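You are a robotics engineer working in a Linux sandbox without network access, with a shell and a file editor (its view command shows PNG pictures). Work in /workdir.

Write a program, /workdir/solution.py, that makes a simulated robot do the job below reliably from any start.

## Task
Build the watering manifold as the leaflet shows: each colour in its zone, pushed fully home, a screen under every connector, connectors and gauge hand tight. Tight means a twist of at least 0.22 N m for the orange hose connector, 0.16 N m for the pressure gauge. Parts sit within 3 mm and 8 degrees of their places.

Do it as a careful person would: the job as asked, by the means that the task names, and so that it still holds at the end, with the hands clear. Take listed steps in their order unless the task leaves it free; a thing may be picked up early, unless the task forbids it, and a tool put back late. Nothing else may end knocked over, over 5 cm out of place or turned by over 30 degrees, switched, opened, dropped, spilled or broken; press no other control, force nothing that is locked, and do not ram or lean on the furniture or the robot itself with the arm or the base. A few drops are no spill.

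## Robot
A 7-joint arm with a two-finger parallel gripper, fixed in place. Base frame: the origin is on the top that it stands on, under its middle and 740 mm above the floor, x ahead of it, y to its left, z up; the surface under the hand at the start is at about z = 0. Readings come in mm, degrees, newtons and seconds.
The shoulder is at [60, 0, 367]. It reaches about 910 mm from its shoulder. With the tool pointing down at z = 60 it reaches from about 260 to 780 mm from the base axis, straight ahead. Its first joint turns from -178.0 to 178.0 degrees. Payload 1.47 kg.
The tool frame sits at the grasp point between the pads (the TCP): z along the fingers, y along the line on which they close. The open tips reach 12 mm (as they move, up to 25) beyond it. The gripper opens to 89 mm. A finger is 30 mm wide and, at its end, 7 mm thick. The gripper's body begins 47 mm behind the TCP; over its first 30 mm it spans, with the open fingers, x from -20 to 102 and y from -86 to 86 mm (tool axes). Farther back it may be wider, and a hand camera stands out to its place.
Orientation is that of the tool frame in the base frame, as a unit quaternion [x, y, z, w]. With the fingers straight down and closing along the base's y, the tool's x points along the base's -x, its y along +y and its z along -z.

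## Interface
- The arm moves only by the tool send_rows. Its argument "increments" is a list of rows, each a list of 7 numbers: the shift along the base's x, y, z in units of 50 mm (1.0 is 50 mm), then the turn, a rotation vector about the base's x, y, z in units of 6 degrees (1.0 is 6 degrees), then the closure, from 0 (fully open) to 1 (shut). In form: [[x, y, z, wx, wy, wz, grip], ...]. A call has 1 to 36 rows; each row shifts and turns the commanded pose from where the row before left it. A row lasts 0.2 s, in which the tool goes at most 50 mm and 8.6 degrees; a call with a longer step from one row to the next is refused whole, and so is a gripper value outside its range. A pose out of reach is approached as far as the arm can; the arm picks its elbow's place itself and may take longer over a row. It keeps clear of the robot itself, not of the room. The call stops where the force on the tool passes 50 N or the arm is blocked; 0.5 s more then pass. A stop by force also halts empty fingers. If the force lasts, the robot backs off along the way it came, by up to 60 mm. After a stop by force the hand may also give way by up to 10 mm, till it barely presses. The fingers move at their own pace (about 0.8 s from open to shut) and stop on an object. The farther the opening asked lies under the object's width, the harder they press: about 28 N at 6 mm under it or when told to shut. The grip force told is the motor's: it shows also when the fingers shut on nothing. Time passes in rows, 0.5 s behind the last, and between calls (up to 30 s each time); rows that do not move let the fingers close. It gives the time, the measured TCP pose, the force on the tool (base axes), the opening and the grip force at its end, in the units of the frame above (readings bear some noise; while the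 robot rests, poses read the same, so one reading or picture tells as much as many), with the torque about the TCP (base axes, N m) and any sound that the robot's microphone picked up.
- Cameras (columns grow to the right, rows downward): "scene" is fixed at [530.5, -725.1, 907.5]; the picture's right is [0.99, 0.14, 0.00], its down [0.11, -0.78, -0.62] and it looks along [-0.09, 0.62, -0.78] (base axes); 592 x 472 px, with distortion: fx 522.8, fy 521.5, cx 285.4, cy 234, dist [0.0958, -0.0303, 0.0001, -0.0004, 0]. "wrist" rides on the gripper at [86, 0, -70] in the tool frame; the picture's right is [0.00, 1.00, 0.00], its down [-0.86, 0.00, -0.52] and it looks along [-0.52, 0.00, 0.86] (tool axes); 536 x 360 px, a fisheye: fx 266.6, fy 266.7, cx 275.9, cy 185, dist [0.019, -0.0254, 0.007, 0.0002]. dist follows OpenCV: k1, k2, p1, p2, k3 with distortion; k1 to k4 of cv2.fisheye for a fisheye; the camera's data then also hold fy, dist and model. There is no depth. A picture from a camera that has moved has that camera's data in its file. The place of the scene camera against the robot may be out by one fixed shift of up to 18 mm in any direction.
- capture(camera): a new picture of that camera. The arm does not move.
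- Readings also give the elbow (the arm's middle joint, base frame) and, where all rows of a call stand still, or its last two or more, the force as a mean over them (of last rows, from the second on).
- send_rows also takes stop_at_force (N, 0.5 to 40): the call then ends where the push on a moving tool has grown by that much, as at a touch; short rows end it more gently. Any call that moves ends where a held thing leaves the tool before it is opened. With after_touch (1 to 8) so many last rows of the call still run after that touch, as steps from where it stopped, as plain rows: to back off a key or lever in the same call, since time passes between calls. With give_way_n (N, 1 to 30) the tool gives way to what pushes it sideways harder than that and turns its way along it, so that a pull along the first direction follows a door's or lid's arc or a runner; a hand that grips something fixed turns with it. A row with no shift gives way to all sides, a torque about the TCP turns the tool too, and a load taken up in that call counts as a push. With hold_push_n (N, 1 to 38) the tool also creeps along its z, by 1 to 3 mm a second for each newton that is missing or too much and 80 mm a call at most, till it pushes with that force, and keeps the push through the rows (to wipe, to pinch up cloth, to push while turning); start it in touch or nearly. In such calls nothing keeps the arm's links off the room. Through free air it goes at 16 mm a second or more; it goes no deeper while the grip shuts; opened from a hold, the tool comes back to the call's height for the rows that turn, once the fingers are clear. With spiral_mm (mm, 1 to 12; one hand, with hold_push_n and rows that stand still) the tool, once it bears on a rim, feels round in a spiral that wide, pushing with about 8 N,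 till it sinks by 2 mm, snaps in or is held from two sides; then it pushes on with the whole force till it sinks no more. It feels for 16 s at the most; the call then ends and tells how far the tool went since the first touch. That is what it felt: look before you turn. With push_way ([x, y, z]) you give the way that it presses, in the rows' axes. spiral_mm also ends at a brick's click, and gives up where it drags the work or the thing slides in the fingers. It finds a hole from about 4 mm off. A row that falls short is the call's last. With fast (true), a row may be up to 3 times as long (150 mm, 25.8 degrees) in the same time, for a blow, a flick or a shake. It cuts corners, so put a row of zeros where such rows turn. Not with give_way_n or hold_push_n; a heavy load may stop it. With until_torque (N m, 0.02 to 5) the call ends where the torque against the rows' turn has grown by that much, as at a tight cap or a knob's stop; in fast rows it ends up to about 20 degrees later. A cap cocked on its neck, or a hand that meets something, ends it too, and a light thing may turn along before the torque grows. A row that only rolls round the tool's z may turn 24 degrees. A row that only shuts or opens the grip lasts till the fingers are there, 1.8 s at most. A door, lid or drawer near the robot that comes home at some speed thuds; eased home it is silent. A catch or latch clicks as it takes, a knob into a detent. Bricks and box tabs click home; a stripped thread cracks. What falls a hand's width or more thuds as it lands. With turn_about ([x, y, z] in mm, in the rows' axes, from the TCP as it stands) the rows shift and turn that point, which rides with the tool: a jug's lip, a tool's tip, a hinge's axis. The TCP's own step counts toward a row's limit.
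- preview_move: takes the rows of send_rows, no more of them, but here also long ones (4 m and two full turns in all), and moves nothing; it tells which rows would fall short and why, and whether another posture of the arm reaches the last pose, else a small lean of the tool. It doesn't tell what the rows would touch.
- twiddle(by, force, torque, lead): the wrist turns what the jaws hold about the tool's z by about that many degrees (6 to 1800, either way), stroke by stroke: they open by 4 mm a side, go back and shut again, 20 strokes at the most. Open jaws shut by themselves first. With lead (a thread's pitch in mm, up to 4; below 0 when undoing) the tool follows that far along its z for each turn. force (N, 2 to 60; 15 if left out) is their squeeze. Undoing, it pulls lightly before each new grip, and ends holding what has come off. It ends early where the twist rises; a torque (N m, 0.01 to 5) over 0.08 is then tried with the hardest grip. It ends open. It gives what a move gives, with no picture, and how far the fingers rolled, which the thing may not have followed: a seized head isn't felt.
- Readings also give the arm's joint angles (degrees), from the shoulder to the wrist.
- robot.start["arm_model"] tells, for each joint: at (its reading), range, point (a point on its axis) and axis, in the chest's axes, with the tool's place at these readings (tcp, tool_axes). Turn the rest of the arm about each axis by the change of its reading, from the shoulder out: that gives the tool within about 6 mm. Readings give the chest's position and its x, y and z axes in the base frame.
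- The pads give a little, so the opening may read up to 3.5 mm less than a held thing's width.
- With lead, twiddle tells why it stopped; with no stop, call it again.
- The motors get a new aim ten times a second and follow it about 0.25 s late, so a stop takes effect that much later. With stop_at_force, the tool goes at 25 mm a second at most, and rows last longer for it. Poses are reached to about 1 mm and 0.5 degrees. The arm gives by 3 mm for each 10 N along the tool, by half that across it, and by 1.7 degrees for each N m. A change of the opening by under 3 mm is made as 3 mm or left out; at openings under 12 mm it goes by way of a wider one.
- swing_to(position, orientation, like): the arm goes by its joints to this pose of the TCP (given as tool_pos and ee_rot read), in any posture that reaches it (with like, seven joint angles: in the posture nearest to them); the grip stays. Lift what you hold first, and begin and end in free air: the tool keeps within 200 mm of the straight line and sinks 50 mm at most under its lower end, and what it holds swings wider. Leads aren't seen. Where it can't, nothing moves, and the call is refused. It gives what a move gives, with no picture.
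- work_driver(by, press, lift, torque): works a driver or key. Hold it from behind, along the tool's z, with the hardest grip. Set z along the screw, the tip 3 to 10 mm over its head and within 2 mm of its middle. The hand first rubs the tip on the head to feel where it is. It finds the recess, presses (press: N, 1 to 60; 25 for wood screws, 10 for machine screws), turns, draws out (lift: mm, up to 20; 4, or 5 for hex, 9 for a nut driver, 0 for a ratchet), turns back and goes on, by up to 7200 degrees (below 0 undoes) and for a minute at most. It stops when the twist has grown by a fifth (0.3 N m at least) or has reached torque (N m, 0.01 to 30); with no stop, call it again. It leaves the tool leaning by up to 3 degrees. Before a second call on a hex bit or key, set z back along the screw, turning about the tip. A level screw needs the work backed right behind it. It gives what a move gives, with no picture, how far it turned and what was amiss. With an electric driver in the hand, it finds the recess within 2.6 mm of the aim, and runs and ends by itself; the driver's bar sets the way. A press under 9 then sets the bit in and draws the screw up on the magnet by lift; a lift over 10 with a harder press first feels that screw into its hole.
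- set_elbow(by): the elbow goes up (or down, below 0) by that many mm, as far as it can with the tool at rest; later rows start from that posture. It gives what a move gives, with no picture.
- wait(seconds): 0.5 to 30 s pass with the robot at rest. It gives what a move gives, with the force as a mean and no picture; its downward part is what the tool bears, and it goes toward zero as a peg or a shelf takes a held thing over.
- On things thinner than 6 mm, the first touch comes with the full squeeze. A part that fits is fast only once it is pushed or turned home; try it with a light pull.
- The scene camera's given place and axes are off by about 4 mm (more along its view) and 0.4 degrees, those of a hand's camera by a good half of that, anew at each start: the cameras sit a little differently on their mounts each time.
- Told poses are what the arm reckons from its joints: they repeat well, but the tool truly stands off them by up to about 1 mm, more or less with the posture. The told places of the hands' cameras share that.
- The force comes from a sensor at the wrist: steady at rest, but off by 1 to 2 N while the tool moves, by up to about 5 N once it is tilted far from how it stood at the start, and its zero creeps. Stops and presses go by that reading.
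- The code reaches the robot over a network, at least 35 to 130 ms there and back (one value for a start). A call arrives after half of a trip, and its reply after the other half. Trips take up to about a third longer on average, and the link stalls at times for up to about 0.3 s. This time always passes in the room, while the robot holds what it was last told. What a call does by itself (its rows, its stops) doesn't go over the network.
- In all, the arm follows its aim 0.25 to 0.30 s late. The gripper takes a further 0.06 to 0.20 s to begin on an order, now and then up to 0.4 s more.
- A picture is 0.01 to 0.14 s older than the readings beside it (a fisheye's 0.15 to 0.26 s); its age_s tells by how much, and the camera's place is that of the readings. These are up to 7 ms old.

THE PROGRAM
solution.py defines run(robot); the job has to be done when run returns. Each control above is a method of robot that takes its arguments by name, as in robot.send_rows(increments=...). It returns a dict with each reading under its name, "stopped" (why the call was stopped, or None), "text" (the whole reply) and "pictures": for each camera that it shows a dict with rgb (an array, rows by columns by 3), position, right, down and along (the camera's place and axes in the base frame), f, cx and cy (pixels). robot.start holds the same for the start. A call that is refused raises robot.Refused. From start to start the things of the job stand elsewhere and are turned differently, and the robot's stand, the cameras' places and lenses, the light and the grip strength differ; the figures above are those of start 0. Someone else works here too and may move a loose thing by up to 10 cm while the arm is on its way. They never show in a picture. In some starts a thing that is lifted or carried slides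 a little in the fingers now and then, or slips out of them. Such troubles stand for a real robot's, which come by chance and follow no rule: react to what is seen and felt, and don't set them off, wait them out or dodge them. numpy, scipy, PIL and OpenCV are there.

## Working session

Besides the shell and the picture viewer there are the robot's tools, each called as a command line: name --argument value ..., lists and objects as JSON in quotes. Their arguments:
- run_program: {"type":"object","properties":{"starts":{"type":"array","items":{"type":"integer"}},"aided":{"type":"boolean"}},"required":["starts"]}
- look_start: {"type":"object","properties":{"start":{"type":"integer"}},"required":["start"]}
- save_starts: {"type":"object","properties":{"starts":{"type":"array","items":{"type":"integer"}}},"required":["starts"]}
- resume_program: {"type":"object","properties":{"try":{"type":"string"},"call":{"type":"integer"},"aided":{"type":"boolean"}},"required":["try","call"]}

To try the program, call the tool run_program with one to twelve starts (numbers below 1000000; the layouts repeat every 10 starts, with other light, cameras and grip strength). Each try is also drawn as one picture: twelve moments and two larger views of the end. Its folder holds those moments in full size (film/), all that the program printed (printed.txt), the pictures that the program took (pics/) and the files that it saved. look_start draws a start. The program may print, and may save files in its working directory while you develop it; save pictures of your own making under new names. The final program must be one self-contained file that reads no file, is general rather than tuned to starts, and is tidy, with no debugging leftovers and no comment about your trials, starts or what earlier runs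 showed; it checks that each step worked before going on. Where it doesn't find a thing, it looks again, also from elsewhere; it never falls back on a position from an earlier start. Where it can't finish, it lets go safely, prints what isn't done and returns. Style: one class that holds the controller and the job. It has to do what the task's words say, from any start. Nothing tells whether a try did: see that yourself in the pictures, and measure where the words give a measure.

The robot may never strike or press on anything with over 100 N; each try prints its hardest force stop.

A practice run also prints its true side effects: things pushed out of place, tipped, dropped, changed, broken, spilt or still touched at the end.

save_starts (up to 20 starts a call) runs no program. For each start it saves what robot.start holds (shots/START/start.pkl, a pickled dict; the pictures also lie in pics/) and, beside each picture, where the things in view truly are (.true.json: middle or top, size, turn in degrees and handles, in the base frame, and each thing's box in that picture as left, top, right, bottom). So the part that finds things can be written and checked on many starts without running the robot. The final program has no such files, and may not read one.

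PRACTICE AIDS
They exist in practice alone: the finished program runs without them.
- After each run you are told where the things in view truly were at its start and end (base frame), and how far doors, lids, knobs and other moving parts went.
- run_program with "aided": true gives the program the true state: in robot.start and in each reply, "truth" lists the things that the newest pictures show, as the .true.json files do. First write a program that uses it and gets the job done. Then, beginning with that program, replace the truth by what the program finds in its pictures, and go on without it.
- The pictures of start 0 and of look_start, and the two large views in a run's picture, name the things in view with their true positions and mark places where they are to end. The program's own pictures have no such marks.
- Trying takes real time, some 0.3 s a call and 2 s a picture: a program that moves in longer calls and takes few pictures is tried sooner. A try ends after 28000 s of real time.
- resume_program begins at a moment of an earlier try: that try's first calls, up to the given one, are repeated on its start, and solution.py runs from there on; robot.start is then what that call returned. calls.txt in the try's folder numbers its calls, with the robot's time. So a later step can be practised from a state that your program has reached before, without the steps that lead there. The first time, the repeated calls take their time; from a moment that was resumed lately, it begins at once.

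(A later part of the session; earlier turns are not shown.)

```bash
cd /workdir && cat src/20_move.py
```

```text
    # ---------------------------------------------------------------- moving

    def note(self, reply):
        """Keeps the readings of a reply."""
        self.pose = shift(*reply["tool_pos"])
        self.pose[:3, :3] = Rotation.from_quat(reply["ee_rot"]).as_matrix()
        self.joints = np.array(reply["joint angles"], float)
        self.force = np.array(reply["contact_force"], float)
        self.twist = reply["torque"][2]
        self.gap = reply["finger_gap"]
        self.heard += str(reply.get("heard", ""))
        if self.held is not None and (self.gap < 4 or "left the tool" in str(reply["stopped"])):
            kind, self.held, self.aim = self.held.kind, None, self.pose.copy()
            raise Setback(f"the {kind} slipped out of the fingers")
        return reply

    def send(self, rows, **options):
        """Sends rows of (shift in mm, turn in degrees); tells why they were stopped, if they were."""
        rows = np.asarray(rows, float).reshape(-1, 6)
        for first in range(0, len(rows), 36):
            part = rows[first:first + 36]
            increments = [[*(row[:3] / 50).tolist(), *(row[3:] / 6).tolist(), self.closure] for row in part]
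            reply = self.note(self.robot.send_rows(increments=increments, **options))
            for row in part:
                place = self.aim[:3, 3] + row[:3]
                self.aim = turn(row[3:]) @ self.aim
                self.aim[:3, 3] = place
            if reply["stopped"] or options.keys() - {"stop_at_force"} or np.abs(self.aim - self.pose).max() > 4:
                self.aim = self.pose.copy()
            if reply["stopped"]:
                return reply["stopped"]
        return None

    @staticmethod
    def between(start, end):
        """The shift and turn from one pose to another."""
        spin = Rotation.from_matrix(end[:3, :3] @ start[:3, :3].T).as_rotvec(degrees=True)
        return np.r_[end[:3, 3] - start[:3, 3], spin]

    def line(self, *poses, step=35.0, **options):
        """Straight moves through the poses."""
        rows, last = [], self.aim
        for pose in poses:
            change = self.between(last, pose)
            count = int(max(np.linalg.norm(change[:3]) / step, np.linalg.norm(change[3:]) / min(7.5, step))) + 1
            rows += [change / count] * count
            last = pose
        return self.send(rows, **options)

    def glide(self, *poses, step=35.0):
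        """Straight moves through free air."""
        stopped = self.line(*poses, step=step)
        if stopped:
            raise Setback(stopped)

    def trim(self, pose):
        """Takes up what the arm is left short of a pose that it was sent to."""
        for _ in range(2):
            change = self.between(self.pose, pose)
            if np.linalg.norm(change[:3]) < 0.45 and np.linalg.norm(change[3:]) < 0.35:
                break
            self.send([np.clip(change, -4, 4)])
        self.aim = pose

    def open_to(self, gap):
        closure = float(np.clip(1 - gap / self.FULL_GAP, 0, 1))
        if closure != self.closure:
            self.closure = closure
            self.send(np.zeros((3, 6)))

    def riding(self, gap=None):
        """Balls for all that rides with the tool: body, fingers and the held part."""
        balls = [self.HAND_BALLS, self.finger_balls(self.gap if gap is None else gap)]
        if self.held is not None and gap is None:
            balls.append(self.part_balls(self.held.kind, self.in_hand))
        return np.vstack(balls)

    def follow(self, joints, ways):
        """The postures (n, m, 7) that the arm goes through along ways of poses (n, m, 4, 4), and which work."""
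        track, good = [], np.ones(len(joints), bool)
        for k in range(ways.shape[1]):
            ahead, reached = self.solve(ways[:, k], joints, steps=6, settle=False)
            good &= reached & (np.abs(ahead - joints).max(1) < 25)
            joints = ahead
            track.append(joints)
        return np.stack(track, 1), good

    def strain(self, joints):
        """How awkward postures are: near the joints' limits, near a singularity, or twisted."""
        margin = np.minimum(joints - self.low, self.high - joints)
        least = np.linalg.svd(self.jacobian(*self.links(joints)), compute_uv=False)[:, -1]
        return ((np.maximum(0, 30 - margin) / 12) ** 2).sum(1) + (np.maximum(0, 0.25 - least) / 0.09) ** 2 \
            + (joints[:, 2] / 80) ** 2 + (joints[:, 4] / 130) ** 4 + (np.minimum(0, joints[:, 1] + 30) / 40) ** 2

    def choose(self, ways, costs, start=None, count=40):
        """Of ways (n, m, 4, 4) that suit the hand, the one that suits the arm best: cost, index, first posture."""
        start = self.joints if start is None else start
        solids, best = self.solids(), None
        order = np.argsort(costs)
        order = order[np.isfinite(np.asarray(costs)[order])]
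        order = order[self.random.random(len(order)) * np.arange(len(order)) < 200]  # ever fewer of the worse ones
        for first in range(0, len(order), count):
            if best is not None and best[0] < costs[order[first]] + 2.5:
                break
            index = np.repeat(order[first:first + count], 12)
            wrist = ways[index, 0, :3, 3] - 250 * ways[index, 0, :3, 2] - self.joint_points[0]
            seeds = self.random.normal([0, 10, 0, 115, 0, 45, 0], [10, 20, 30, 20, 55, 45, 90], (len(index), 7))
            seeds[:, 0] += heading(wrist.T) - 0.7 * seeds[:, 2]
            seeds[::12] = start
            joints, good = self.solve(ways[index, 0], np.clip(seeds, self.low + 15, self.high - 15))
            index, joints = index[good], joints[good]
            if not len(index):
                continue
            track, good = self.follow(joints, ways[index])
            flat = track.reshape(-1, 7)
            room = self.arm_room(flat, solids).reshape(len(index), -1).min(1)
            total = np.asarray(costs)[index] + self.strain(flat).reshape(len(index), -1).max(1) \
                + (np.maximum(0, 50 - room) / 20) ** 2 + np.linalg.norm(joints - start, axis=1) / 200
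            total += 2 * (np.abs(joints[:, 1]) < 3)  # upright, the first and the third joint cannot be told apart
            total += sum(10 * (np.abs(joints - posture)[:, :6].max(1) < 30) for posture in self.dead_ends)
            total[~good | (room < 10)] = np.inf
            k = np.argmin(total)
            if np.isfinite(total[k]) and (best is None or total[k] < best[0]):
                best = total[k], index[k], joints[k]
        return best

    def go(self, ways, costs):
        """Swings to the start of the best of the ways, and returns that way."""
        for _ in range(3):  # the postures are tried at random
            best = self.choose(ways, costs)
            if best is not None:
                self.travel(best[2])
                return ways[best[1]]
        raise Setback("the arm cannot get there")

    def pitch(self, joints):
        """How far the fingers point up in each posture, from -1 to 1."""
        return self.links(joints)[1][:, 2, 2]

    def hazard(self, joints):
        """How ill postures suit a swing: the fingers should not point up, and a held part should have
        a short way to fall, on to the free table."""
        tools = inverse(self.manifold) @ self.links(joints)[1]
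        x, y, z = tools[:, :3, 3].T
        fall = (z / 170) ** 4 + 4 * ((np.abs(x + 38) > 290) | (np.abs(y + 150) > 250))
        return 20 * np.maximum(0, tools[:, 2, 2] + 0.1) + fall * (self.held is not None)

    def route(self, goal):
        """Postures to swing through on the way to a goal, clear of all that is known."""
        solids, balls = self.solids(), self.riding()

        def room(joints):
            return np.minimum(self.arm_room(joints, solids), self.hand_room(self.links(joints)[1], balls, solids))

        ends = np.array([self.joints, goal])
        end_room, end_tools = room(ends), self.links(ends)[1]

        def clear(a, b, margin=40):
            joints = a + np.linspace(0, 1, int(np.abs(b - a).max() / 3) + 3)[:, None] * (b - a)
            away = np.abs(joints[:, None] - ends).max(2)
            return np.all(room(joints) >= np.minimum(margin, (end_room - 3 + margin / 80 * away).min(1)))

        if clear(*ends) and self.pitch(ends.mean(0)[None]) < 0:
            return [goal]
        exits = (60, 0), (130, 0), (220, 0), (20, 40), (60, 110)  # up, and back along the fingers
        lifted = np.array([shift(z=up) @ tool @ shift(z=-back) for up, back in exits for tool in end_tools])
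        lifted = self.solve(lifted, np.tile(ends, (len(exits), 1)), steps=15)[0]
        for spread, margin in ((15, 40), (30, 40), (55, 30), (25, 20), (0, 15), (0, 7)):
            picks = self.random.integers(0, len(exits), (2, 70))
            mix = self.random.random((70, 1))
            nodes = mix * lifted[2 * picks[0]] + (1 - mix) * lifted[2 * picks[1] + 1]
            nodes[20:] += self.random.normal(0, spread, (50, 7))
            nodes = np.clip(nodes, self.low + 22, self.high - 22)
            nodes = nodes[(self.strain(nodes) < 8) & (room(nodes) > margin + 10) & (self.pitch(nodes) < -0.2)]
            if not spread:
                nodes = [*nodes[:10], *self.grope(ends, partial(clear, margin=margin))]
            way = self.shortest(np.vstack([ends, lifted, *self.trail, *nodes]), partial(clear, margin=margin))
            if way:
                return way
        self.dead_ends.append(goal)
        raise Setback("no clear way for the arm")

    def shortest(self, nodes, clear):
        """The best clear way from the first posture to the second, through any of the others; or None."""
        cost = np.linalg.norm(nodes[:, None] - nodes, axis=2) + 30
        cost *= 1 + self.hazard((nodes[:, None] + nodes).reshape(-1, 7) / 2).reshape(cost.shape)
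        checked = {}
        for _ in range(40000 // len(nodes)):
            length, before = dijkstra(cost, indices=1, return_predecessors=True)
            if not np.isfinite(length[0]):
                break
            path = [0]
            while path[-1] != 1:
                path.append(before[path[-1]])
            for a, b in zip(path, path[1:]):
                if (a, b) not in checked:
                    checked[a, b] = checked[b, a] = clear(nodes[a], nodes[b])
                if not checked[a, b]:
                    cost[a, b] = cost[b, a] = 0
                    break
            else:
                return list(nodes[path[1:]])
        return None

    def grope(self, ends, clear):
        """Postures that lead through a tight place: short steps branch out from both ends till they meet."""
        trees = [[[end]] for end in ends]
        for _ in range(3000):
            trees.reverse()
            target = np.clip(self.random.normal(self.random.choice(ends), 45), self.low + 10, self.high - 10)
            branch = min(trees[0], key=lambda branch: np.linalg.norm(branch[-1] - target))
            node = branch[-1] + self.random.uniform(8, 30) * unit(target - branch[-1])
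            if self.pitch(node[None]) < max(-0.2, self.pitch(ends).max()) and clear(branch[-1], node):
                trees[0].append(branch + [node])
                other = min(trees[1], key=lambda branch: np.linalg.norm(branch[-1] - node))
                if clear(node, other[-1]):
                    return branch[1:] + [node] + other[1:]
        return []

    def travel(self, goal):
        """Swings the arm to a posture, and plans anew if it ends up in another one."""
        for _ in range(3):
            if all(self.swing_in_legs(posture) for posture in self.route(goal)):
                return
        self.dead_ends.append(goal)
        raise Setback("the arm does not take the planned posture")

    def swing_in_legs(self, posture, depth=0):
        """Goes straight in the joints, in legs over which the tool neither bows out nor sinks far."""
        start, share = self.joints, np.linspace(0, 1, 9)[:, None]
        path = self.links(start + share * (posture - start))[1][:, :3, 3]
        bow = np.linalg.norm(path - path[0] - share * (path[-1] - path[0]), axis=1).max()
        sink = min(path[0, 2], path[-1, 2]) - path[:, 2].min()
        if np.abs(posture - start).max() < 110 and bow < 120 and sink < 25:
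            try:
                return self.swing(posture)
            except self.robot.Refused:
                pass
        return depth < 4 and all(self.swing_in_legs(part, depth + 1) for part in ((start + posture) / 2, posture))

    def swing(self, posture):
        tool = self.links(posture[None])[1][0]
        reply = self.note(self.robot.swing_to(position=tool[:3, 3].tolist(), like=posture.tolist(),
                                              orientation=Rotation.from_matrix(tool[:3, :3]).as_quat().tolist()))
        self.aim, self.trail = self.pose.copy() if reply["stopped"] else tool, [*self.trail[-11:], self.joints]
        if reply["stopped"]:
            raise Setback(reply["stopped"])
        return np.abs(self.joints - posture).max() < 20
```

```bash
cd /workdir && cat src/50_hold.py; cat dev/x_f.py dev/x_log.py dev/off.py
```

```text
    # ---------------------------------------------------------------- taking and setting down

    def holds(self, kind, to_fit):
        """Poses of the tool on a part, all closing along the part's y; the widths gripped, and costs."""
        shape, poses, widths, costs = self.shapes[kind], [], [], []
        limit = 165 if not to_fit else 0 if kind in self.THREADS else 45 if kind == "screen" else 90
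        for k, (low, high, radius) in enumerate(shape.grips[:1] if limit < 90 else shape.grips):
            short = high - low < (10 if to_fit else 18)  # such a stretch may be held off the pads' middle
            s, depth, lean, off = grid(np.linspace(low, high, int((high - low) / 8) + 2), (0, 2, 4, 6, 9, 13, 17),
                                       np.arange(-limit, limit + 1, 15), (0, -5, 5, -9, 9) if short else (0,))
            tip = self.tip(2 * radius)
            tools = shift(z=s) @ turn(Y, 180 - lean) @ shift(off, 0, depth - tip)
            axis = apply(inverse(tools), np.arange(low + 0.5, high)[:, None] * Z)
            on_pad = (np.abs(axis[..., 0]) < 13.5) & (np.abs(axis[..., 2] - tip + 16.5) < 14)
            contact = on_pad.sum(1)
            aside = np.abs((axis[..., 0] * on_pad).sum(1)) / np.maximum(contact, 1)
            good = contact >= min(8, 0.7 * (high - low))
            poses.append(tools[good])
            widths.append(np.full(good.sum(), 2 * radius))
            cost = np.maximum(0, min(20, high - low) - contact) / 3 + (aside / 6) ** 2 + 4 * k * (kind == "screen")
            costs.append(cost[good])
        return np.vstack(poses), np.concatenate(widths), np.concatenate(costs)

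    def way_costs(self, ways, width, opening, solids):
        """What ways (n, m, 4, 4) cost on which the hand passes open, and holds a width at the middle pose:
        the less room and reach are left, the more it leans and the more it is like a grasp that failed, the more."""
        tools = ways[:, ways.shape[1] // 2]
        lean, reach = angle(tools[:, :3, 2], -Z), self.spare_reach(ways).min(1)
        costs = (lean / 45) ** 2 + 2 * np.maximum(0, -tools[:, 2, 0]) + np.maximum(0, 40 - reach) / 10
        for miss in self.misses:
            apart = np.linalg.norm((tools - miss)[:, :3, 3], axis=1) / 30 + angle(tools[:, :3, 2], miss[:3, 2]) / 60
            costs += 10 * np.maximum(0, np.abs(tools[:, :3, 1] @ miss[:3, 1]) ** 4 - apart)
        room = np.where((lean < 100) & (reach > 2), 6.0, 0)
        open_hand = np.vstack([np.add(self.HAND_BALLS, [0, 0, 0, 4]), self.finger_balls(opening)])
        for poses, balls in [(tools, self.finger_balls(width)), *((poses, open_hand) for poses in ways.swapaxes(0, 1))]:
            left = room > 0.8
            if left.any():
                room[left] = np.minimum(room[left], self.hand_room(poses[left], balls, solids, 6.0))
        return np.where(room > 0.8, costs + (6 - room) ** 2 / 8, np.inf)

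    @staticmethod
    def way_to_take(tools):
        """Along the fingers to each pose of the tool, then straight up."""
        coming = [tools @ shift(z=-60), tools @ shift(z=-25)]
        return np.stack([*coming, tools, shift(z=15) @ tools, shift(z=45) @ tools], 1)

    @staticmethod
    def way_to_put(tools):
        """Straight down to each pose of the tool, then back along the fingers."""
        return np.stack([shift(z=45) @ tools, tools, tools @ shift(z=-40)], 1)

    def plan_grasp(self, part, seats, seat_costs, to_fit):
        """The best grasp from which a part can go to one of the seats, or None: the way of the tool, the posture
        at its start, the part's pose in the hand, the width gripped, the opening before and the least one after."""
        shape, solids = self.shapes[part.kind], self.solids(part)
        own = self.part_solids(part.kind, part.pose)
        holds, widths, costs = self.holds(part.kind, to_fit)
        poses = [part.pose] + [part.pose @ shift(z=shape.length) @ turn(Y, 180)] * ("riser" in part.kind)
        if part.kind in self.tops:
            poses = [max(poses, key=lambda pose: pose[:3, 2] @ self.tops[part.kind])]
        turns = np.vstack([pose @ turn(Z, heading(pose[2]) + np.arange(0, 360, 10)) for pose in poses])
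        options = []
        for width in np.unique(widths):
            index = np.flatnonzero(widths == width)
            seated = (seats[::3] @ holds[index, None]).reshape(-1, 4, 4)
            onward = self.way_costs(self.way_to_put(seated), width, width + 10, solids)
            costs[index] += (onward.reshape(len(index), -1) + seat_costs[::3]).min(1)
            index, about = grid(index[np.isfinite(costs[index])], np.arange(len(turns)))
            tools = turns[about] @ holds[index]
            keep = np.flatnonzero((tools[:, 2, 2] < -0.3) & (self.spare_reach(tools) > 2))
            for balls, things, least in ((self.finger_balls(width), solids, 0.8), (self.riding(width + 1), own, -0.3)):
                keep = keep[self.hand_room(tools[keep], balls, things, 1.0) > least] if len(keep) else keep
            for spare, extra in ((16, 0), (10, 0.7), (6, 2)) if len(keep) else ():
                ways = self.way_to_take(tools[keep])
                total = costs[index[keep]] + extra + self.way_costs(ways, width, width + spare, solids)
                total[self.hand_room(ways[:, 1:3], self.riding(width + spare), own, 2.0).min(1) < 1.5] = np.inf
                options += [(c, k, a, width + spare) for c, k, a in zip(total, index[keep], about[keep])
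                            if np.isfinite(c)]
        best_of = {}
        for option in sorted(options):
            best_of.setdefault((option[2], round(heading(holds[option[1], ::2, 2]))), option)
        if not best_of:
            return None
        total, index, about, openings = (np.array(column) for column in zip(*best_of.values()))
        ways = self.way_to_take(turns[about] @ holds[index])
        for _ in range(6):
            best = self.choose(ways, total)
            if best is None:
                return None
            _, k, posture = best
            onward, width = self.way_to_put(seats @ holds[index[k]]), widths[index[k]]
            if self.choose(onward, self.way_costs(onward, width, width + 10, solids) + seat_costs, posture):
                return SimpleNamespace(way=ways[k], posture=posture, width=width, opening=openings[k],
                                       in_hand=inverse(ways[k, 2]) @ poses[about[k] // 36],
                                       least=5 if part.kind == "screen" else width - 4.5)
            total[angle(holds[index, :3, 2], holds[index[k], :3, 2]) < 1] = np.inf
        return None

    def grasp(self, part, plan):
        """Comes over a part, makes sure of its place, takes it and lifts it."""
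        shape = self.shapes[part.kind]
        part.tries += 1
        self.open_to(plan.opening)
        self.travel(plan.posture)
        self.trim(plan.way[0])
        view = self.hide(self.look())
        if self.gone(part, view):
            self.forget(part)
            self.discover([view])
            raise Setback(f"the {part.kind} has been moved")
        self.update(view)
        change = self.refine(shape, part.pose, [view], self.freedoms(part.pose, True)[:2] / 6) @ inverse(part.pose)
        way = change @ plan.way
        room = self.hand_room(way[:3], self.riding(plan.opening), self.solids(part)).min()
        if room < -1 or np.abs(change[:2, 3]).max() > 3:
            raise Setback(f"things have changed around the {part.kind}")
        self.retreat = way[0]
        self.misses.append(way[2])
        if self.line(way[1], step=10, stop_at_force=4) or self.line(way[2] @ shift(z=-2), step=3, stop_at_force=4):
            raise Setback(f"the fingers met something on their way to the {part.kind}")
        self.line(way[2], step=1, stop_at_force=4)
        self.open_to(0)
        if not plan.least < self.gap < plan.width + 3:
            raise Setback(f"the fingers shut to {self.gap:.0f} mm on the {part.kind}, not to {plan.width:.0f} mm")
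        self.misses.pop()
        self.forget(part)
        self.held, self.in_hand, self.width = part, inverse(self.pose) @ way[2] @ plan.in_hand, plan.width
        self.in_hand = shift(y=-apply(self.in_hand, shape.middle)[1]) @ self.in_hand
        self.retreat = None
        self.glide(*way[3:], step=12)

    def has_slid(self):
        """Looks whether the held part's outline suits another place between the pads better than its own."""
        shape, view = self.shapes[self.held.kind], self.hide(self.look(), bench=False, margin=-1)
        steps = np.array([0, *range(1, 14), *range(-13, 0)])
        x, z, turned = grid(steps, steps, steps[steps % 2 == 0])
        middle, far = apply(self.in_hand, shape.middle), np.linalg.norm([x, z, turned], axis=0)
        poses = self.pose @ shift(x, 0, z) @ shift(*middle) @ turn(Y, turned) @ shift(*-middle) @ self.in_hand
        shares = self.on_edges(shape, poses, view) - far / 400
        return shares.max() > shares[far < 3].max() + 0.055

    def carry(self, seats, seat_costs, turning=0):
        """Brings the held part over the best of the seats, from which the tool can turn it by so many
        degrees. Returns the tool's pose with the part seated."""
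        ways = self.way_to_put(seats @ inverse(self.in_hand))
        costs = self.way_costs(ways, self.width, self.width + 10, self.solids()) + seat_costs
        spins = seats[:, None] @ turn(Z, -np.arange(0, turning + 1, 20)) @ inverse(self.in_hand)
        return self.go(np.concatenate([ways[:, :1], spins] + [ways[:, 2:]] * (not turning), 1), costs)[1]

    def let_go(self, among):
        """Opens the fingers and draws them back; the part stays where it is, among the loose or the fitted ones."""
        among.append(self.held)
        self.held.pose = self.pose @ self.in_hand
        if self.held.kind in self.tops:
            self.tops[self.held.kind] = self.held.pose[:3, 2]
        self.held = None
        self.retreat = self.pose @ shift(z=-40)
        self.open_to(self.width + 10)
        self.back_off()

    def back_off(self):
        """Draws the hand back from among things, the way that was kept for it."""
        if self.retreat is not None:
            retreat, self.retreat = self.retreat, None
            self.glide(retreat, step=15)

    def stances(self, kind):
        """The poses, with its y level, in which a part can be let go on the table; and their costs."""
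        shape = self.shapes[kind]
        tilts, rolls = grid(shape.tilts + shape.tipping, (-90, 90))
        poses = [turn(Z, roll / 10) @ self.rest(shape, tilt, 90) @ turn(Z, roll) for tilt, roll in zip(tilts, rolls)]
        return np.array(poses), np.where(tilts == shape.tilts[0], 0, 6 + tilts / 5)

    def resting_places(self, stances, stance_costs):
        """Poses in which a part can be set down on the freest spots of the table, and their costs."""
        spots = apply(self.manifold, np.stack(grid(np.arange(-280, 231, 30), np.arange(-360, -150, 30), (0,)), 1))
        low, high = (self.distance(spots[:, None] + height * Z, 0, self.solids()[1:], most)
                     for height, most in ((10, 80), (130, 120)))
        crowding = (80 - low) / 10 + (120 - high) / 20 + np.abs(np.linalg.norm(spots, axis=1) - 480) / 80
        seats, costs = [], []
        for _ in range(3):
            spot, cost = spots[np.argmin(crowding)], crowding.min()
            crowding[np.linalg.norm(spots - spot, axis=1) < 80] = np.inf
            seats += [shift(*spot) @ turn(Z, np.arange(0, 360, 36)) @ stance for stance in stances]
            costs.append(cost + np.repeat(stance_costs, 10))
        return np.vstack(seats), np.concatenate(costs)

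    def lower(self, tool):
        """Lowers the held part, to about a pose of the tool, till it touches the table, and leaves it there."""
        if self.pose[2, 3] > tool[2, 3] + 12:
            self.line(shift(z=12) @ tool, step=5, stop_at_force=3)
        for _ in range(3):  # the force reading drifts, so a touch too high up is tried again
            self.line(shift(z=-8) @ tool, step=1, stop_at_force=2)
            if self.pose[2, 3] < tool[2, 3] + 4:
                break
        self.let_go(self.loose)

    def set_down(self):
        """Leaves the held part on a free spot of the table: as it is best taken up again, or else as it lay."""
        shape, (stances, costs) = self.shapes[self.held.kind], self.stances(self.held.kind)
        as_it_lay = shift(*-self.middle(self.held)) @ self.held.pose
        like = np.argmin(np.abs(stances[:, 2, 2] - as_it_lay[2, 2]))
        stances = [shift(z=-self.lowest(shape, stance)) @ stance
                   for stance in (*stances @ turn(Z, 90 - heading(self.in_hand[1])), as_it_lay)]
        seats, costs = self.resting_places(stances, np.r_[costs, costs[like] + 4])
        drops = np.array([[0], [3], [15]])
        self.lower(self.carry(np.vstack(shift(z=drops) @ seats), (costs + 2 * drops).ravel()))

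    def pinches(self, part, draws, solids):
        """Of fingertips set to a loose part as drawn, those that pinch it, if only askew or by an edge:
        each with its cost, its draw, the tool's way and the width."""
        s, azimuth, lean, roll, off, depth = draws.T
        tips = hand(apply(part.pose, s[:, None] * Z).T, azimuth, lean) @ turn(Z, roll) @ shift(off, 0, depth)
        tools = tips @ shift(z=-24)
        room = self.hand_room(tools, np.array(self.HAND_BALLS, float), solids, 6.0)
        skin = np.array([(x + r * np.cos(a), r * np.sin(a), s) for x, low, high, r in self.shapes[part.kind].cylinders
                         for s in np.linspace(low, high, int((high - low) / 2) + 2)
                         for a in np.radians(range(0, 360, 12))])
        found = []
        for k in np.flatnonzero((self.spare_reach(tools) > 2) & (room > 3))[:4000]:
            points = apply(inverse(tips[k]) @ part.pose, skin)
            beyond = np.maximum(np.abs(points[:, 0]) - 15, points[:, 2])  # how far outside the pads
            outer, beyond = points[beyond < 1.5], beyond[beyond < 1.5]
            if np.sum(beyond < -2) > 10 and 8 < np.ptp(outer[:, 1]) < 76:
                (low, high), width = np.percentile(outer[:, 1], (0, 100)), np.ptp(outer[:, 1])
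                # How much the part narrows from the pads' edges inward: the more, the sooner it is squeezed out.
                slopes = [max(np.min(side[beyond < -inset], initial=6)
                              for side in (high - outer[:, 1], outer[:, 1] - low)) / 3.5 for inset in (2, 5, 8)]
                across = outer[outer[:, 1] > high - 1].mean(0) - outer[outer[:, 1] < low + 1].mean(0)
                skew = np.linalg.norm(across[::2]) / width
                if max(slopes[0], skew) < 1.5:
                    way = self.way_to_take(tips[k:k + 1] @ shift(0, (low + high) / 2, -self.tip(width)))[0]
                    found.append(SimpleNamespace(cost=np.dot(slopes, (10, 6, 2)) + 8 * skew, draw=draws[k], way=way,
                                                 width=2 * np.ceil(width / 2)))
        for width in {pinch.width for pinch in found}:
            alike = [pinch for pinch in found if pinch.width == width]
            costs = self.way_costs(np.array([pinch.way for pinch in alike]), width, width + 8, solids)
            for pinch, cost in zip(alike, costs):
                pinch.cost += cost
        return [pinch for pinch in found if np.isfinite(pinch.cost)]

    def plan_pinch(self, part):
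        """For a part that offers no proper hold: draws pinches at random, then ever closer around the best one
        from each side, and returns the best of all as a plan for a grasp."""
        low, high = [0, 0, 0, 0, -13, -2], [self.shapes[part.kind].length, 360, 80, 360, 13, 16]
        solids, found = self.solids(part), []
        for _ in range(10):
            if len(found) < 40:
                found += self.pinches(part, self.random.uniform(low, high, (30000, 6)), solids)
        for scale in (1, 1, 0.7, 0.5, 0.3) if found else ():
            draws = self.random.choice([pinch.draw for pinch in found], 2000)
            found += self.pinches(part, self.random.normal(draws, scale * np.array([4, 10, 6, 10, 3, 2])), solids)
            sides = {}
            for pinch in sorted(found, key=lambda pinch: pinch.cost):
                sides.setdefault(tuple(np.round(2.5 * pinch.way[2, :3, ::2]).ravel()), pinch)
            found = list(sides.values())[:60]
        best = self.choose(np.array([pinch.way for pinch in found]), [pinch.cost for pinch in found])
        if best is None:
            part.tries += 1
            raise Setback(f"there is no way to take the {part.kind}")
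        way, width = found[best[1]].way, found[best[1]].width
        return SimpleNamespace(way=way, posture=best[2], in_hand=inverse(way[2]) @ part.pose, width=width,
                               opening=width + 8, least=5)

    def fetch(self, kind, seats):
        """Takes a part so that it can be fitted. One that lies too awkwardly is first set down better."""
        for _ in range(5):
            part = self.examine(kind)
            plan = self.plan_grasp(part, seats, np.zeros(len(seats)), to_fit=True)
            if plan:
                return self.grasp(part, plan)
            plan = self.plan_grasp(part, *self.resting_places(*self.stances(kind)), to_fit=False)
            self.grasp(part, plan or self.plan_pinch(part))
            self.set_down()
        raise Setback(f"the {kind} does not come to lie so that it can be fitted")


def _build(self):
    self.persist(self.survey, attempts=4)
    part = max(self.loose, key=lambda p: abs(np.hypot(*self.middle(p)[:2]) - 490))
    for p in self.loose: p.tries = 0 if p is part else 20
    seats = self.mouth(0) @ shift(z=50 if 'valve' in part.kind else 110) @ turn(Z, np.arange(-180, 180, 15))
    self.persist(self.fetch, part.kind, seats)
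    print('got', part.kind); self.set_down()
Builder.build = _build

# ---- dev logging
import pickle, time, traceback, functools
np.set_printoptions(precision=1, suppress=True, linewidth=200)
NAMES={'filter screen':'screen','orange hose connector':'connector','pressure gauge':'gauge','red shut-off valve':'red valve','blue shut-off valve':'blue valve','green shut-off valve':'green valve'}
def run(robot):
    import builtins
    b = Builder(robot); rec = []; F = open('log.txt', 'w'); depth = [0]; calls = [0]; out = builtins.print
    b.reply = robot.start; note = b.note
    def noted(r): b.reply = r; return note(r)
    b.note = noted
    def L(*a):
        out('%4d %6.1f' % (calls[0], b.reply['clock']), '  ' * depth[0], *a, file=F); F.flush()
    def P(*a):
        L('!!', *a); out(calls[0], *a)
    globals()['print'] = P
    for name in ('send_rows', 'swing_to', 'wait', 'capture', 'twiddle'):
        def wrapped(f=getattr(robot, name), name=name, **k):
            calls[0] += 1; r = f(**k)
            if name == 'send_rows' and (len(k) > 1 or r['stopped']) or r.get('heard') or r.get('stopped'):
                L('.', name[:4], {a: v for a, v in k.items() if a not in ('increments', 'position', 'like', 'orientation', 'turn_about')}, r['tool_pos'], 'F', r['contact_force'], 'T', r['torque'], 'gap', r['finger_gap'], 'j7', r['joint angles'][6], r.get('heard') or '', str(r['stopped'] or '')[:70])
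            if name == 'swing_to' and np.abs(np.subtract(r['joint angles'], k['like'])).max() > 18: L('DEVIATES', np.array(k['like']), r['joint angles'])
            if 'leant' in r['text']: L('LEANT', name, r['joint angles'], r['text'][-200:].replace('\n', ' '))
            return r
        setattr(robot, name, wrapped)
    truth = {}
    def look():
        b.note(robot.wait(seconds=0.5)); r = robot.capture(camera="wrist")
        v = b.view(r["pictures"]["wrist"], b.mount); v.tool, v.gap, v.joints = b.pose, b.gap, b.joints
        rec.append(dict(pic=dict(r["pictures"]["wrist"], rgb=None, jpg=cv2.imencode('.jpg', np.ascontiguousarray(np.asarray(r['pictures']['wrist']['rgb'], np.uint8)[..., 2::-1]), [cv2.IMWRITE_JPEG_QUALITY, 96])[1]), tool=b.pose, gap=b.gap, joints=b.joints, truth=r.get("truth"), call=calls[0], M=b.manifold, mount=b.mount, leaflet=b.leaflet,
                        held=b.held and (b.held.kind, b.in_hand), loose=[(p.kind, p.pose) for p in b.loose], fitted=[(p.kind, p.pose) for p in b.fitted]))
        truth['now'] = r.get('truth') or []
        return v
    b.look = look
    def against(kind, pose):
        c = apply(pose, ((7 if 'valve' in kind else 0), 0, b.shapes[kind].length / 2))
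        T = [t for t in truth.get('now', []) if NAMES.get(t['name'], t['name']) == kind]
        s = '%s M%s tilt %.0f' % (kind, apply(inverse(b.manifold), c), angle(pose[:3, 2], Z))
        if T:
            t = min(T, key=lambda t: np.linalg.norm(t['centre'] - c)); s += ' err %s truetilt %s yaw %s' % (c - t['centre'], t['tilt'], t['yaw'])
        return s
    def trace(name, after=None):
        f = getattr(b, name)
        def g(*a, **k):
            L(name, *[x if isinstance(x, (str, int, float)) else getattr(x, 'kind', '') for x in a]); depth[0] += 1
            try:
                r = f(*a, **k)
                if after: L('->', after(r, *a))
                return r
            finally: depth[0] -= 1
        setattr(b, name, g)
    def plan(r, part, *a):
        if not r: return None
        way, q, ih, w, op = r.way, r.posture, r.in_hand, r.width, r.opening; h = inverse(ih)
        return 'lean %d b%d s%d w%d+%d room %.1f q %s' % (angle(way[2, :3, 2], -Z), angle(h[:3, 2], -Z), apply(h, (0, 0, b.tip(w)))[2], w, op - w, b.hand_room(way[:3], b.riding(op), b.solids(part)).min(), q.round())
    val = lambda r, *a: round(float(r), 2)
    for name in ('fit', 'hunt', 'set_down', 'bring', 'screw_home', 'align', 'let_go', 'carry', 'plan_pinch'):
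        if hasattr(b, name): trace(name)
    for name in ('press', 'feel', 'holds_fast'): trace(name, val)
    def rel():
        if not robot.start.get('truth'): return ''
        T = [t for t in robot.capture(camera='wrist').get('truth') or [] if np.linalg.norm(np.array(t['centre'][:2]) - b.pose[:2, 3]) < 25 and t['centre'][2] > 60]
        d = {t['name'].split()[-1][0]: t['yaw'] for t in T}
        return (d['v'] - d['c']) % 360 if 'v' in d and 'c' in d else None
    tighten = b.tighten
    def tight(*a):
        r0 = rel(); c0 = calls[0]; r = tighten(*a); L('tighten', a, '-> %.2f' % r, 'calls', calls[0] - c0, 'rel', r0, rel()); return r
    b.tighten = tight
    send = b.send
    def logged(rows, **k):
        r = send(rows, **k)
        if not k and len(rows) in (3, 4) and np.any(rows[0]) and not np.any(rows[-1]): L(':', np.array(rows[0]), b.reply['tool_pos'], 'F', b.force, 'Tz', b.twist)
        return r
    b.send = logged
    trace('measure_handle', lambda r, v: '%.1f true %s' % (r, [round(wrap(t['yaw'] - heading(b.manifold[:, 0]))) for t in truth['now'] if NAMES.get(t['name']) == v.kind]))
    trace('survey', lambda r: '%s %s\n' % (b.between(np.eye(4), b.manifold), b.between(np.eye(4), b.mount)) + ' '.join('%s:%.2f' % (p.kind, p.score) for p in b.loose))
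    trace('examine', lambda r, *a: against(r.kind, r.pose))
    trace('plan_grasp', plan)
    trace('grasp', lambda r, *a: 'gap %.1f' % b.gap)
    trace('has_slid', lambda r: '%s %s' % (r, against(b.held.kind, b.pose @ b.in_hand)))
    t0 = time.process_time()
    try: b.build()
    except Exception: L(traceback.format_exc()); out(traceback.format_exc()[-600:])
    finally:
        pickle.dump(dict(start=robot.start, rec=rec), open('rec.pkl', 'wb'))
        out('calls', calls[0], 'clock', b.reply['clock'], 'cpu %.0f' % (time.process_time() - t0))
# offline harness: Builder on a saved start
import glob,pickle,json,time,numpy as np,cv2,sys
np.set_printoptions(precision=2, suppress=True, linewidth=200)
exec(''.join(open(f).read() for f in sorted(glob.glob('/workdir/src/*.py'))),globals())
class Mock:
    class Refused(Exception): pass
    def __init__(s,n): s.start=pickle.load(open(f'/workdir/shots/{n}/start.pkl','rb'))
def pic(f):
    f=f.replace('.png',''); d=json.load(open(f+'.json')); d['rgb']=cv2.imread(f+'.png')[...,::-1].copy(); return d
def save(f,im): cv2.imwrite(f,np.ascontiguousarray(np.clip(im,0,255).astype(np.uint8)[...,::-1]))
def tile(ims,cols):
    h=max(i.shape[0] for i in ims);w=max(i.shape[1] for i in ims)
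    ims=[np.pad(i,((0,h-i.shape[0]),(0,w-i.shape[1]),(0,0))) for i in ims]
    while len(ims)%cols: ims.append(np.zeros_like(ims[0]))
    return np.vstack([np.hstack(ims[k:k+cols]) for k in range(0,len(ims),cols)])
MT={0:(550,-73,0,-45),1:(550,-73,0,-45),3:(550,-73,0,-45),2:(460,63,-2,180),9:(460,63,-2,180),5:(510,63,-2,180),6:(460,113,-2,180),7:(410,113,-2,180),4:(287,-490,0,-90),8:(352,-125,0,-135)}
def Mtrue(s): m=MT[s%10]; return shift(*m[:3])@turn(Z,m[3])
class Rec:
    class Refused(Exception): pass
    def __init__(s,f):
        d=pickle.load(open(f,'rb')); s.start=d['start']; s.rec=d['rec']
def mkview(b,r):
    if r['pic'].get('rgb') is None: r['pic']['rgb']=cv2.imdecode(r['pic']['jpg'],1)[...,::-1].copy()
    v=b.view(r['pic'],b.mount); v.tool,v.gap,v.joints=r['tool'],r['gap'],r['joints']; return v
def dots(im,px,col,sc=1):
    for u,v in px:
        u=int(round((u+.5)*sc-.5));v=int(round((v+.5)*sc-.5))
        if 0<=u<im.shape[1] and 0<=v<im.shape[0]: im[v,u]=col
def plane(b,v,M,xr,yr,z,res):
    xs=np.arange(*xr,res);ys=np.arange(*yr,res)[::-1]
    P=np.stack(np.broadcast_arrays(xs[None,:],ys[:,None],z),-1).astype(float)
    uv=b.project(v,apply(M,P.reshape(-1,3))).reshape(len(ys),len(xs),2).astype(np.float32)
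    return cv2.remap(v.rgb,uv[...,0],uv[...,1],cv2.INTER_CUBIC)
import os
def calibrated(s,run='028'):
    R=Rec(f'/workdir/runs/{run}_start{s}/rec.pkl'); b=Builder(R)
    views=[b.hide(mkview(b,r),bench=False) for r in R.rec[1:11+1]]
    f=f'/workdir/v/cal{run}_{s}.pkl'
    if os.path.exists(f): b.manifold,b.mount=pickle.load(open(f,'rb'))
    else:
        q,b.manifold=b.spot_manifold(views); r0=b.manifold; res=b.calibrate(views); pickle.dump((b.manifold,b.mount),open(f,'wb'))
        print(s,'%.2f'%q,'rough',b.between(Mtrue(s),r0)[[0,1,5]],'fine',b.between(Mtrue(s),b.manifold)[[0,1,2,5]],b.between(np.eye(4),b.mount),res)
    for v in views: v.pose=v.told@b.mount
    b.measure_leaflet(views)
    return R,b,views
NAMES={'filter screen':'screen','orange hose connector':'connector','pressure gauge':'gauge','red shut-off valve':'red valve','blue shut-off valve':'blue valve','green shut-off valve':'green valve'}
def truths(R):
    T={}
    for r in R.rec:
        for t in r['truth'] or []:
            k=NAMES.get(t['name'],t['name'])
            if k in NAMES.values() or 'riser' in k: T[k,tuple(np.round(np.array(t['centre'])/15))]=dict(t,kind=k)
    return list(T.values())
def centre(b,p):
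    return apply(p.pose,((7 if 'valve' in p.kind else 0),0,b.shapes[p.kind].length/2))
def overlay(b,v,parts,sc=2,col=(255,0,255)):
    im=cv2.resize(v.rgb,None,fx=sc,fy=sc,interpolation=cv2.INTER_CUBIC)
    for p in parts:
        pts=b.outline(b.shapes[p.kind],apply(inverse(p.pose),v.pose[:3,3]))[0]
        dots(im,b.project(v,apply(p.pose,pts)),(0,255,255) if 'red' in p.kind or 'purple' in p.kind or p.kind in('screen','connector') else col,sc)
    return im
def crop(b,v,im,P,sc,w=200,h=None):
    h=h or w; c=(b.project(v,P)+.5)*sc; im=np.pad(im,((h,h),(w,w),(0,0))); u=int(np.clip(c[0],0,im.shape[1]-2*w))+w//2; t=int(np.clip(c[1],0,im.shape[0]-2*h))+h//2
    return im[t:t+h,u:u+w].copy()
def restore(R,r,b=None):
    b=b or Builder(R); b.manifold,b.mount,b.leaflet=r['M'],r['mount'],r['leaflet']; b.pose,b.gap,b.joints=r['tool'],r['gap'],r['joints']
    mk=lambda L:[SimpleNamespace(kind=k,pose=p,likeness=1,tries=0) for k,p in L]
    b.loose,b.fitted=mk(r['loose']),mk(r['fitted']); b.held=None
    if r['held']: b.held=SimpleNamespace(kind=r['held'][0],tries=0); b.in_hand=r['held'][1]
    return b
```

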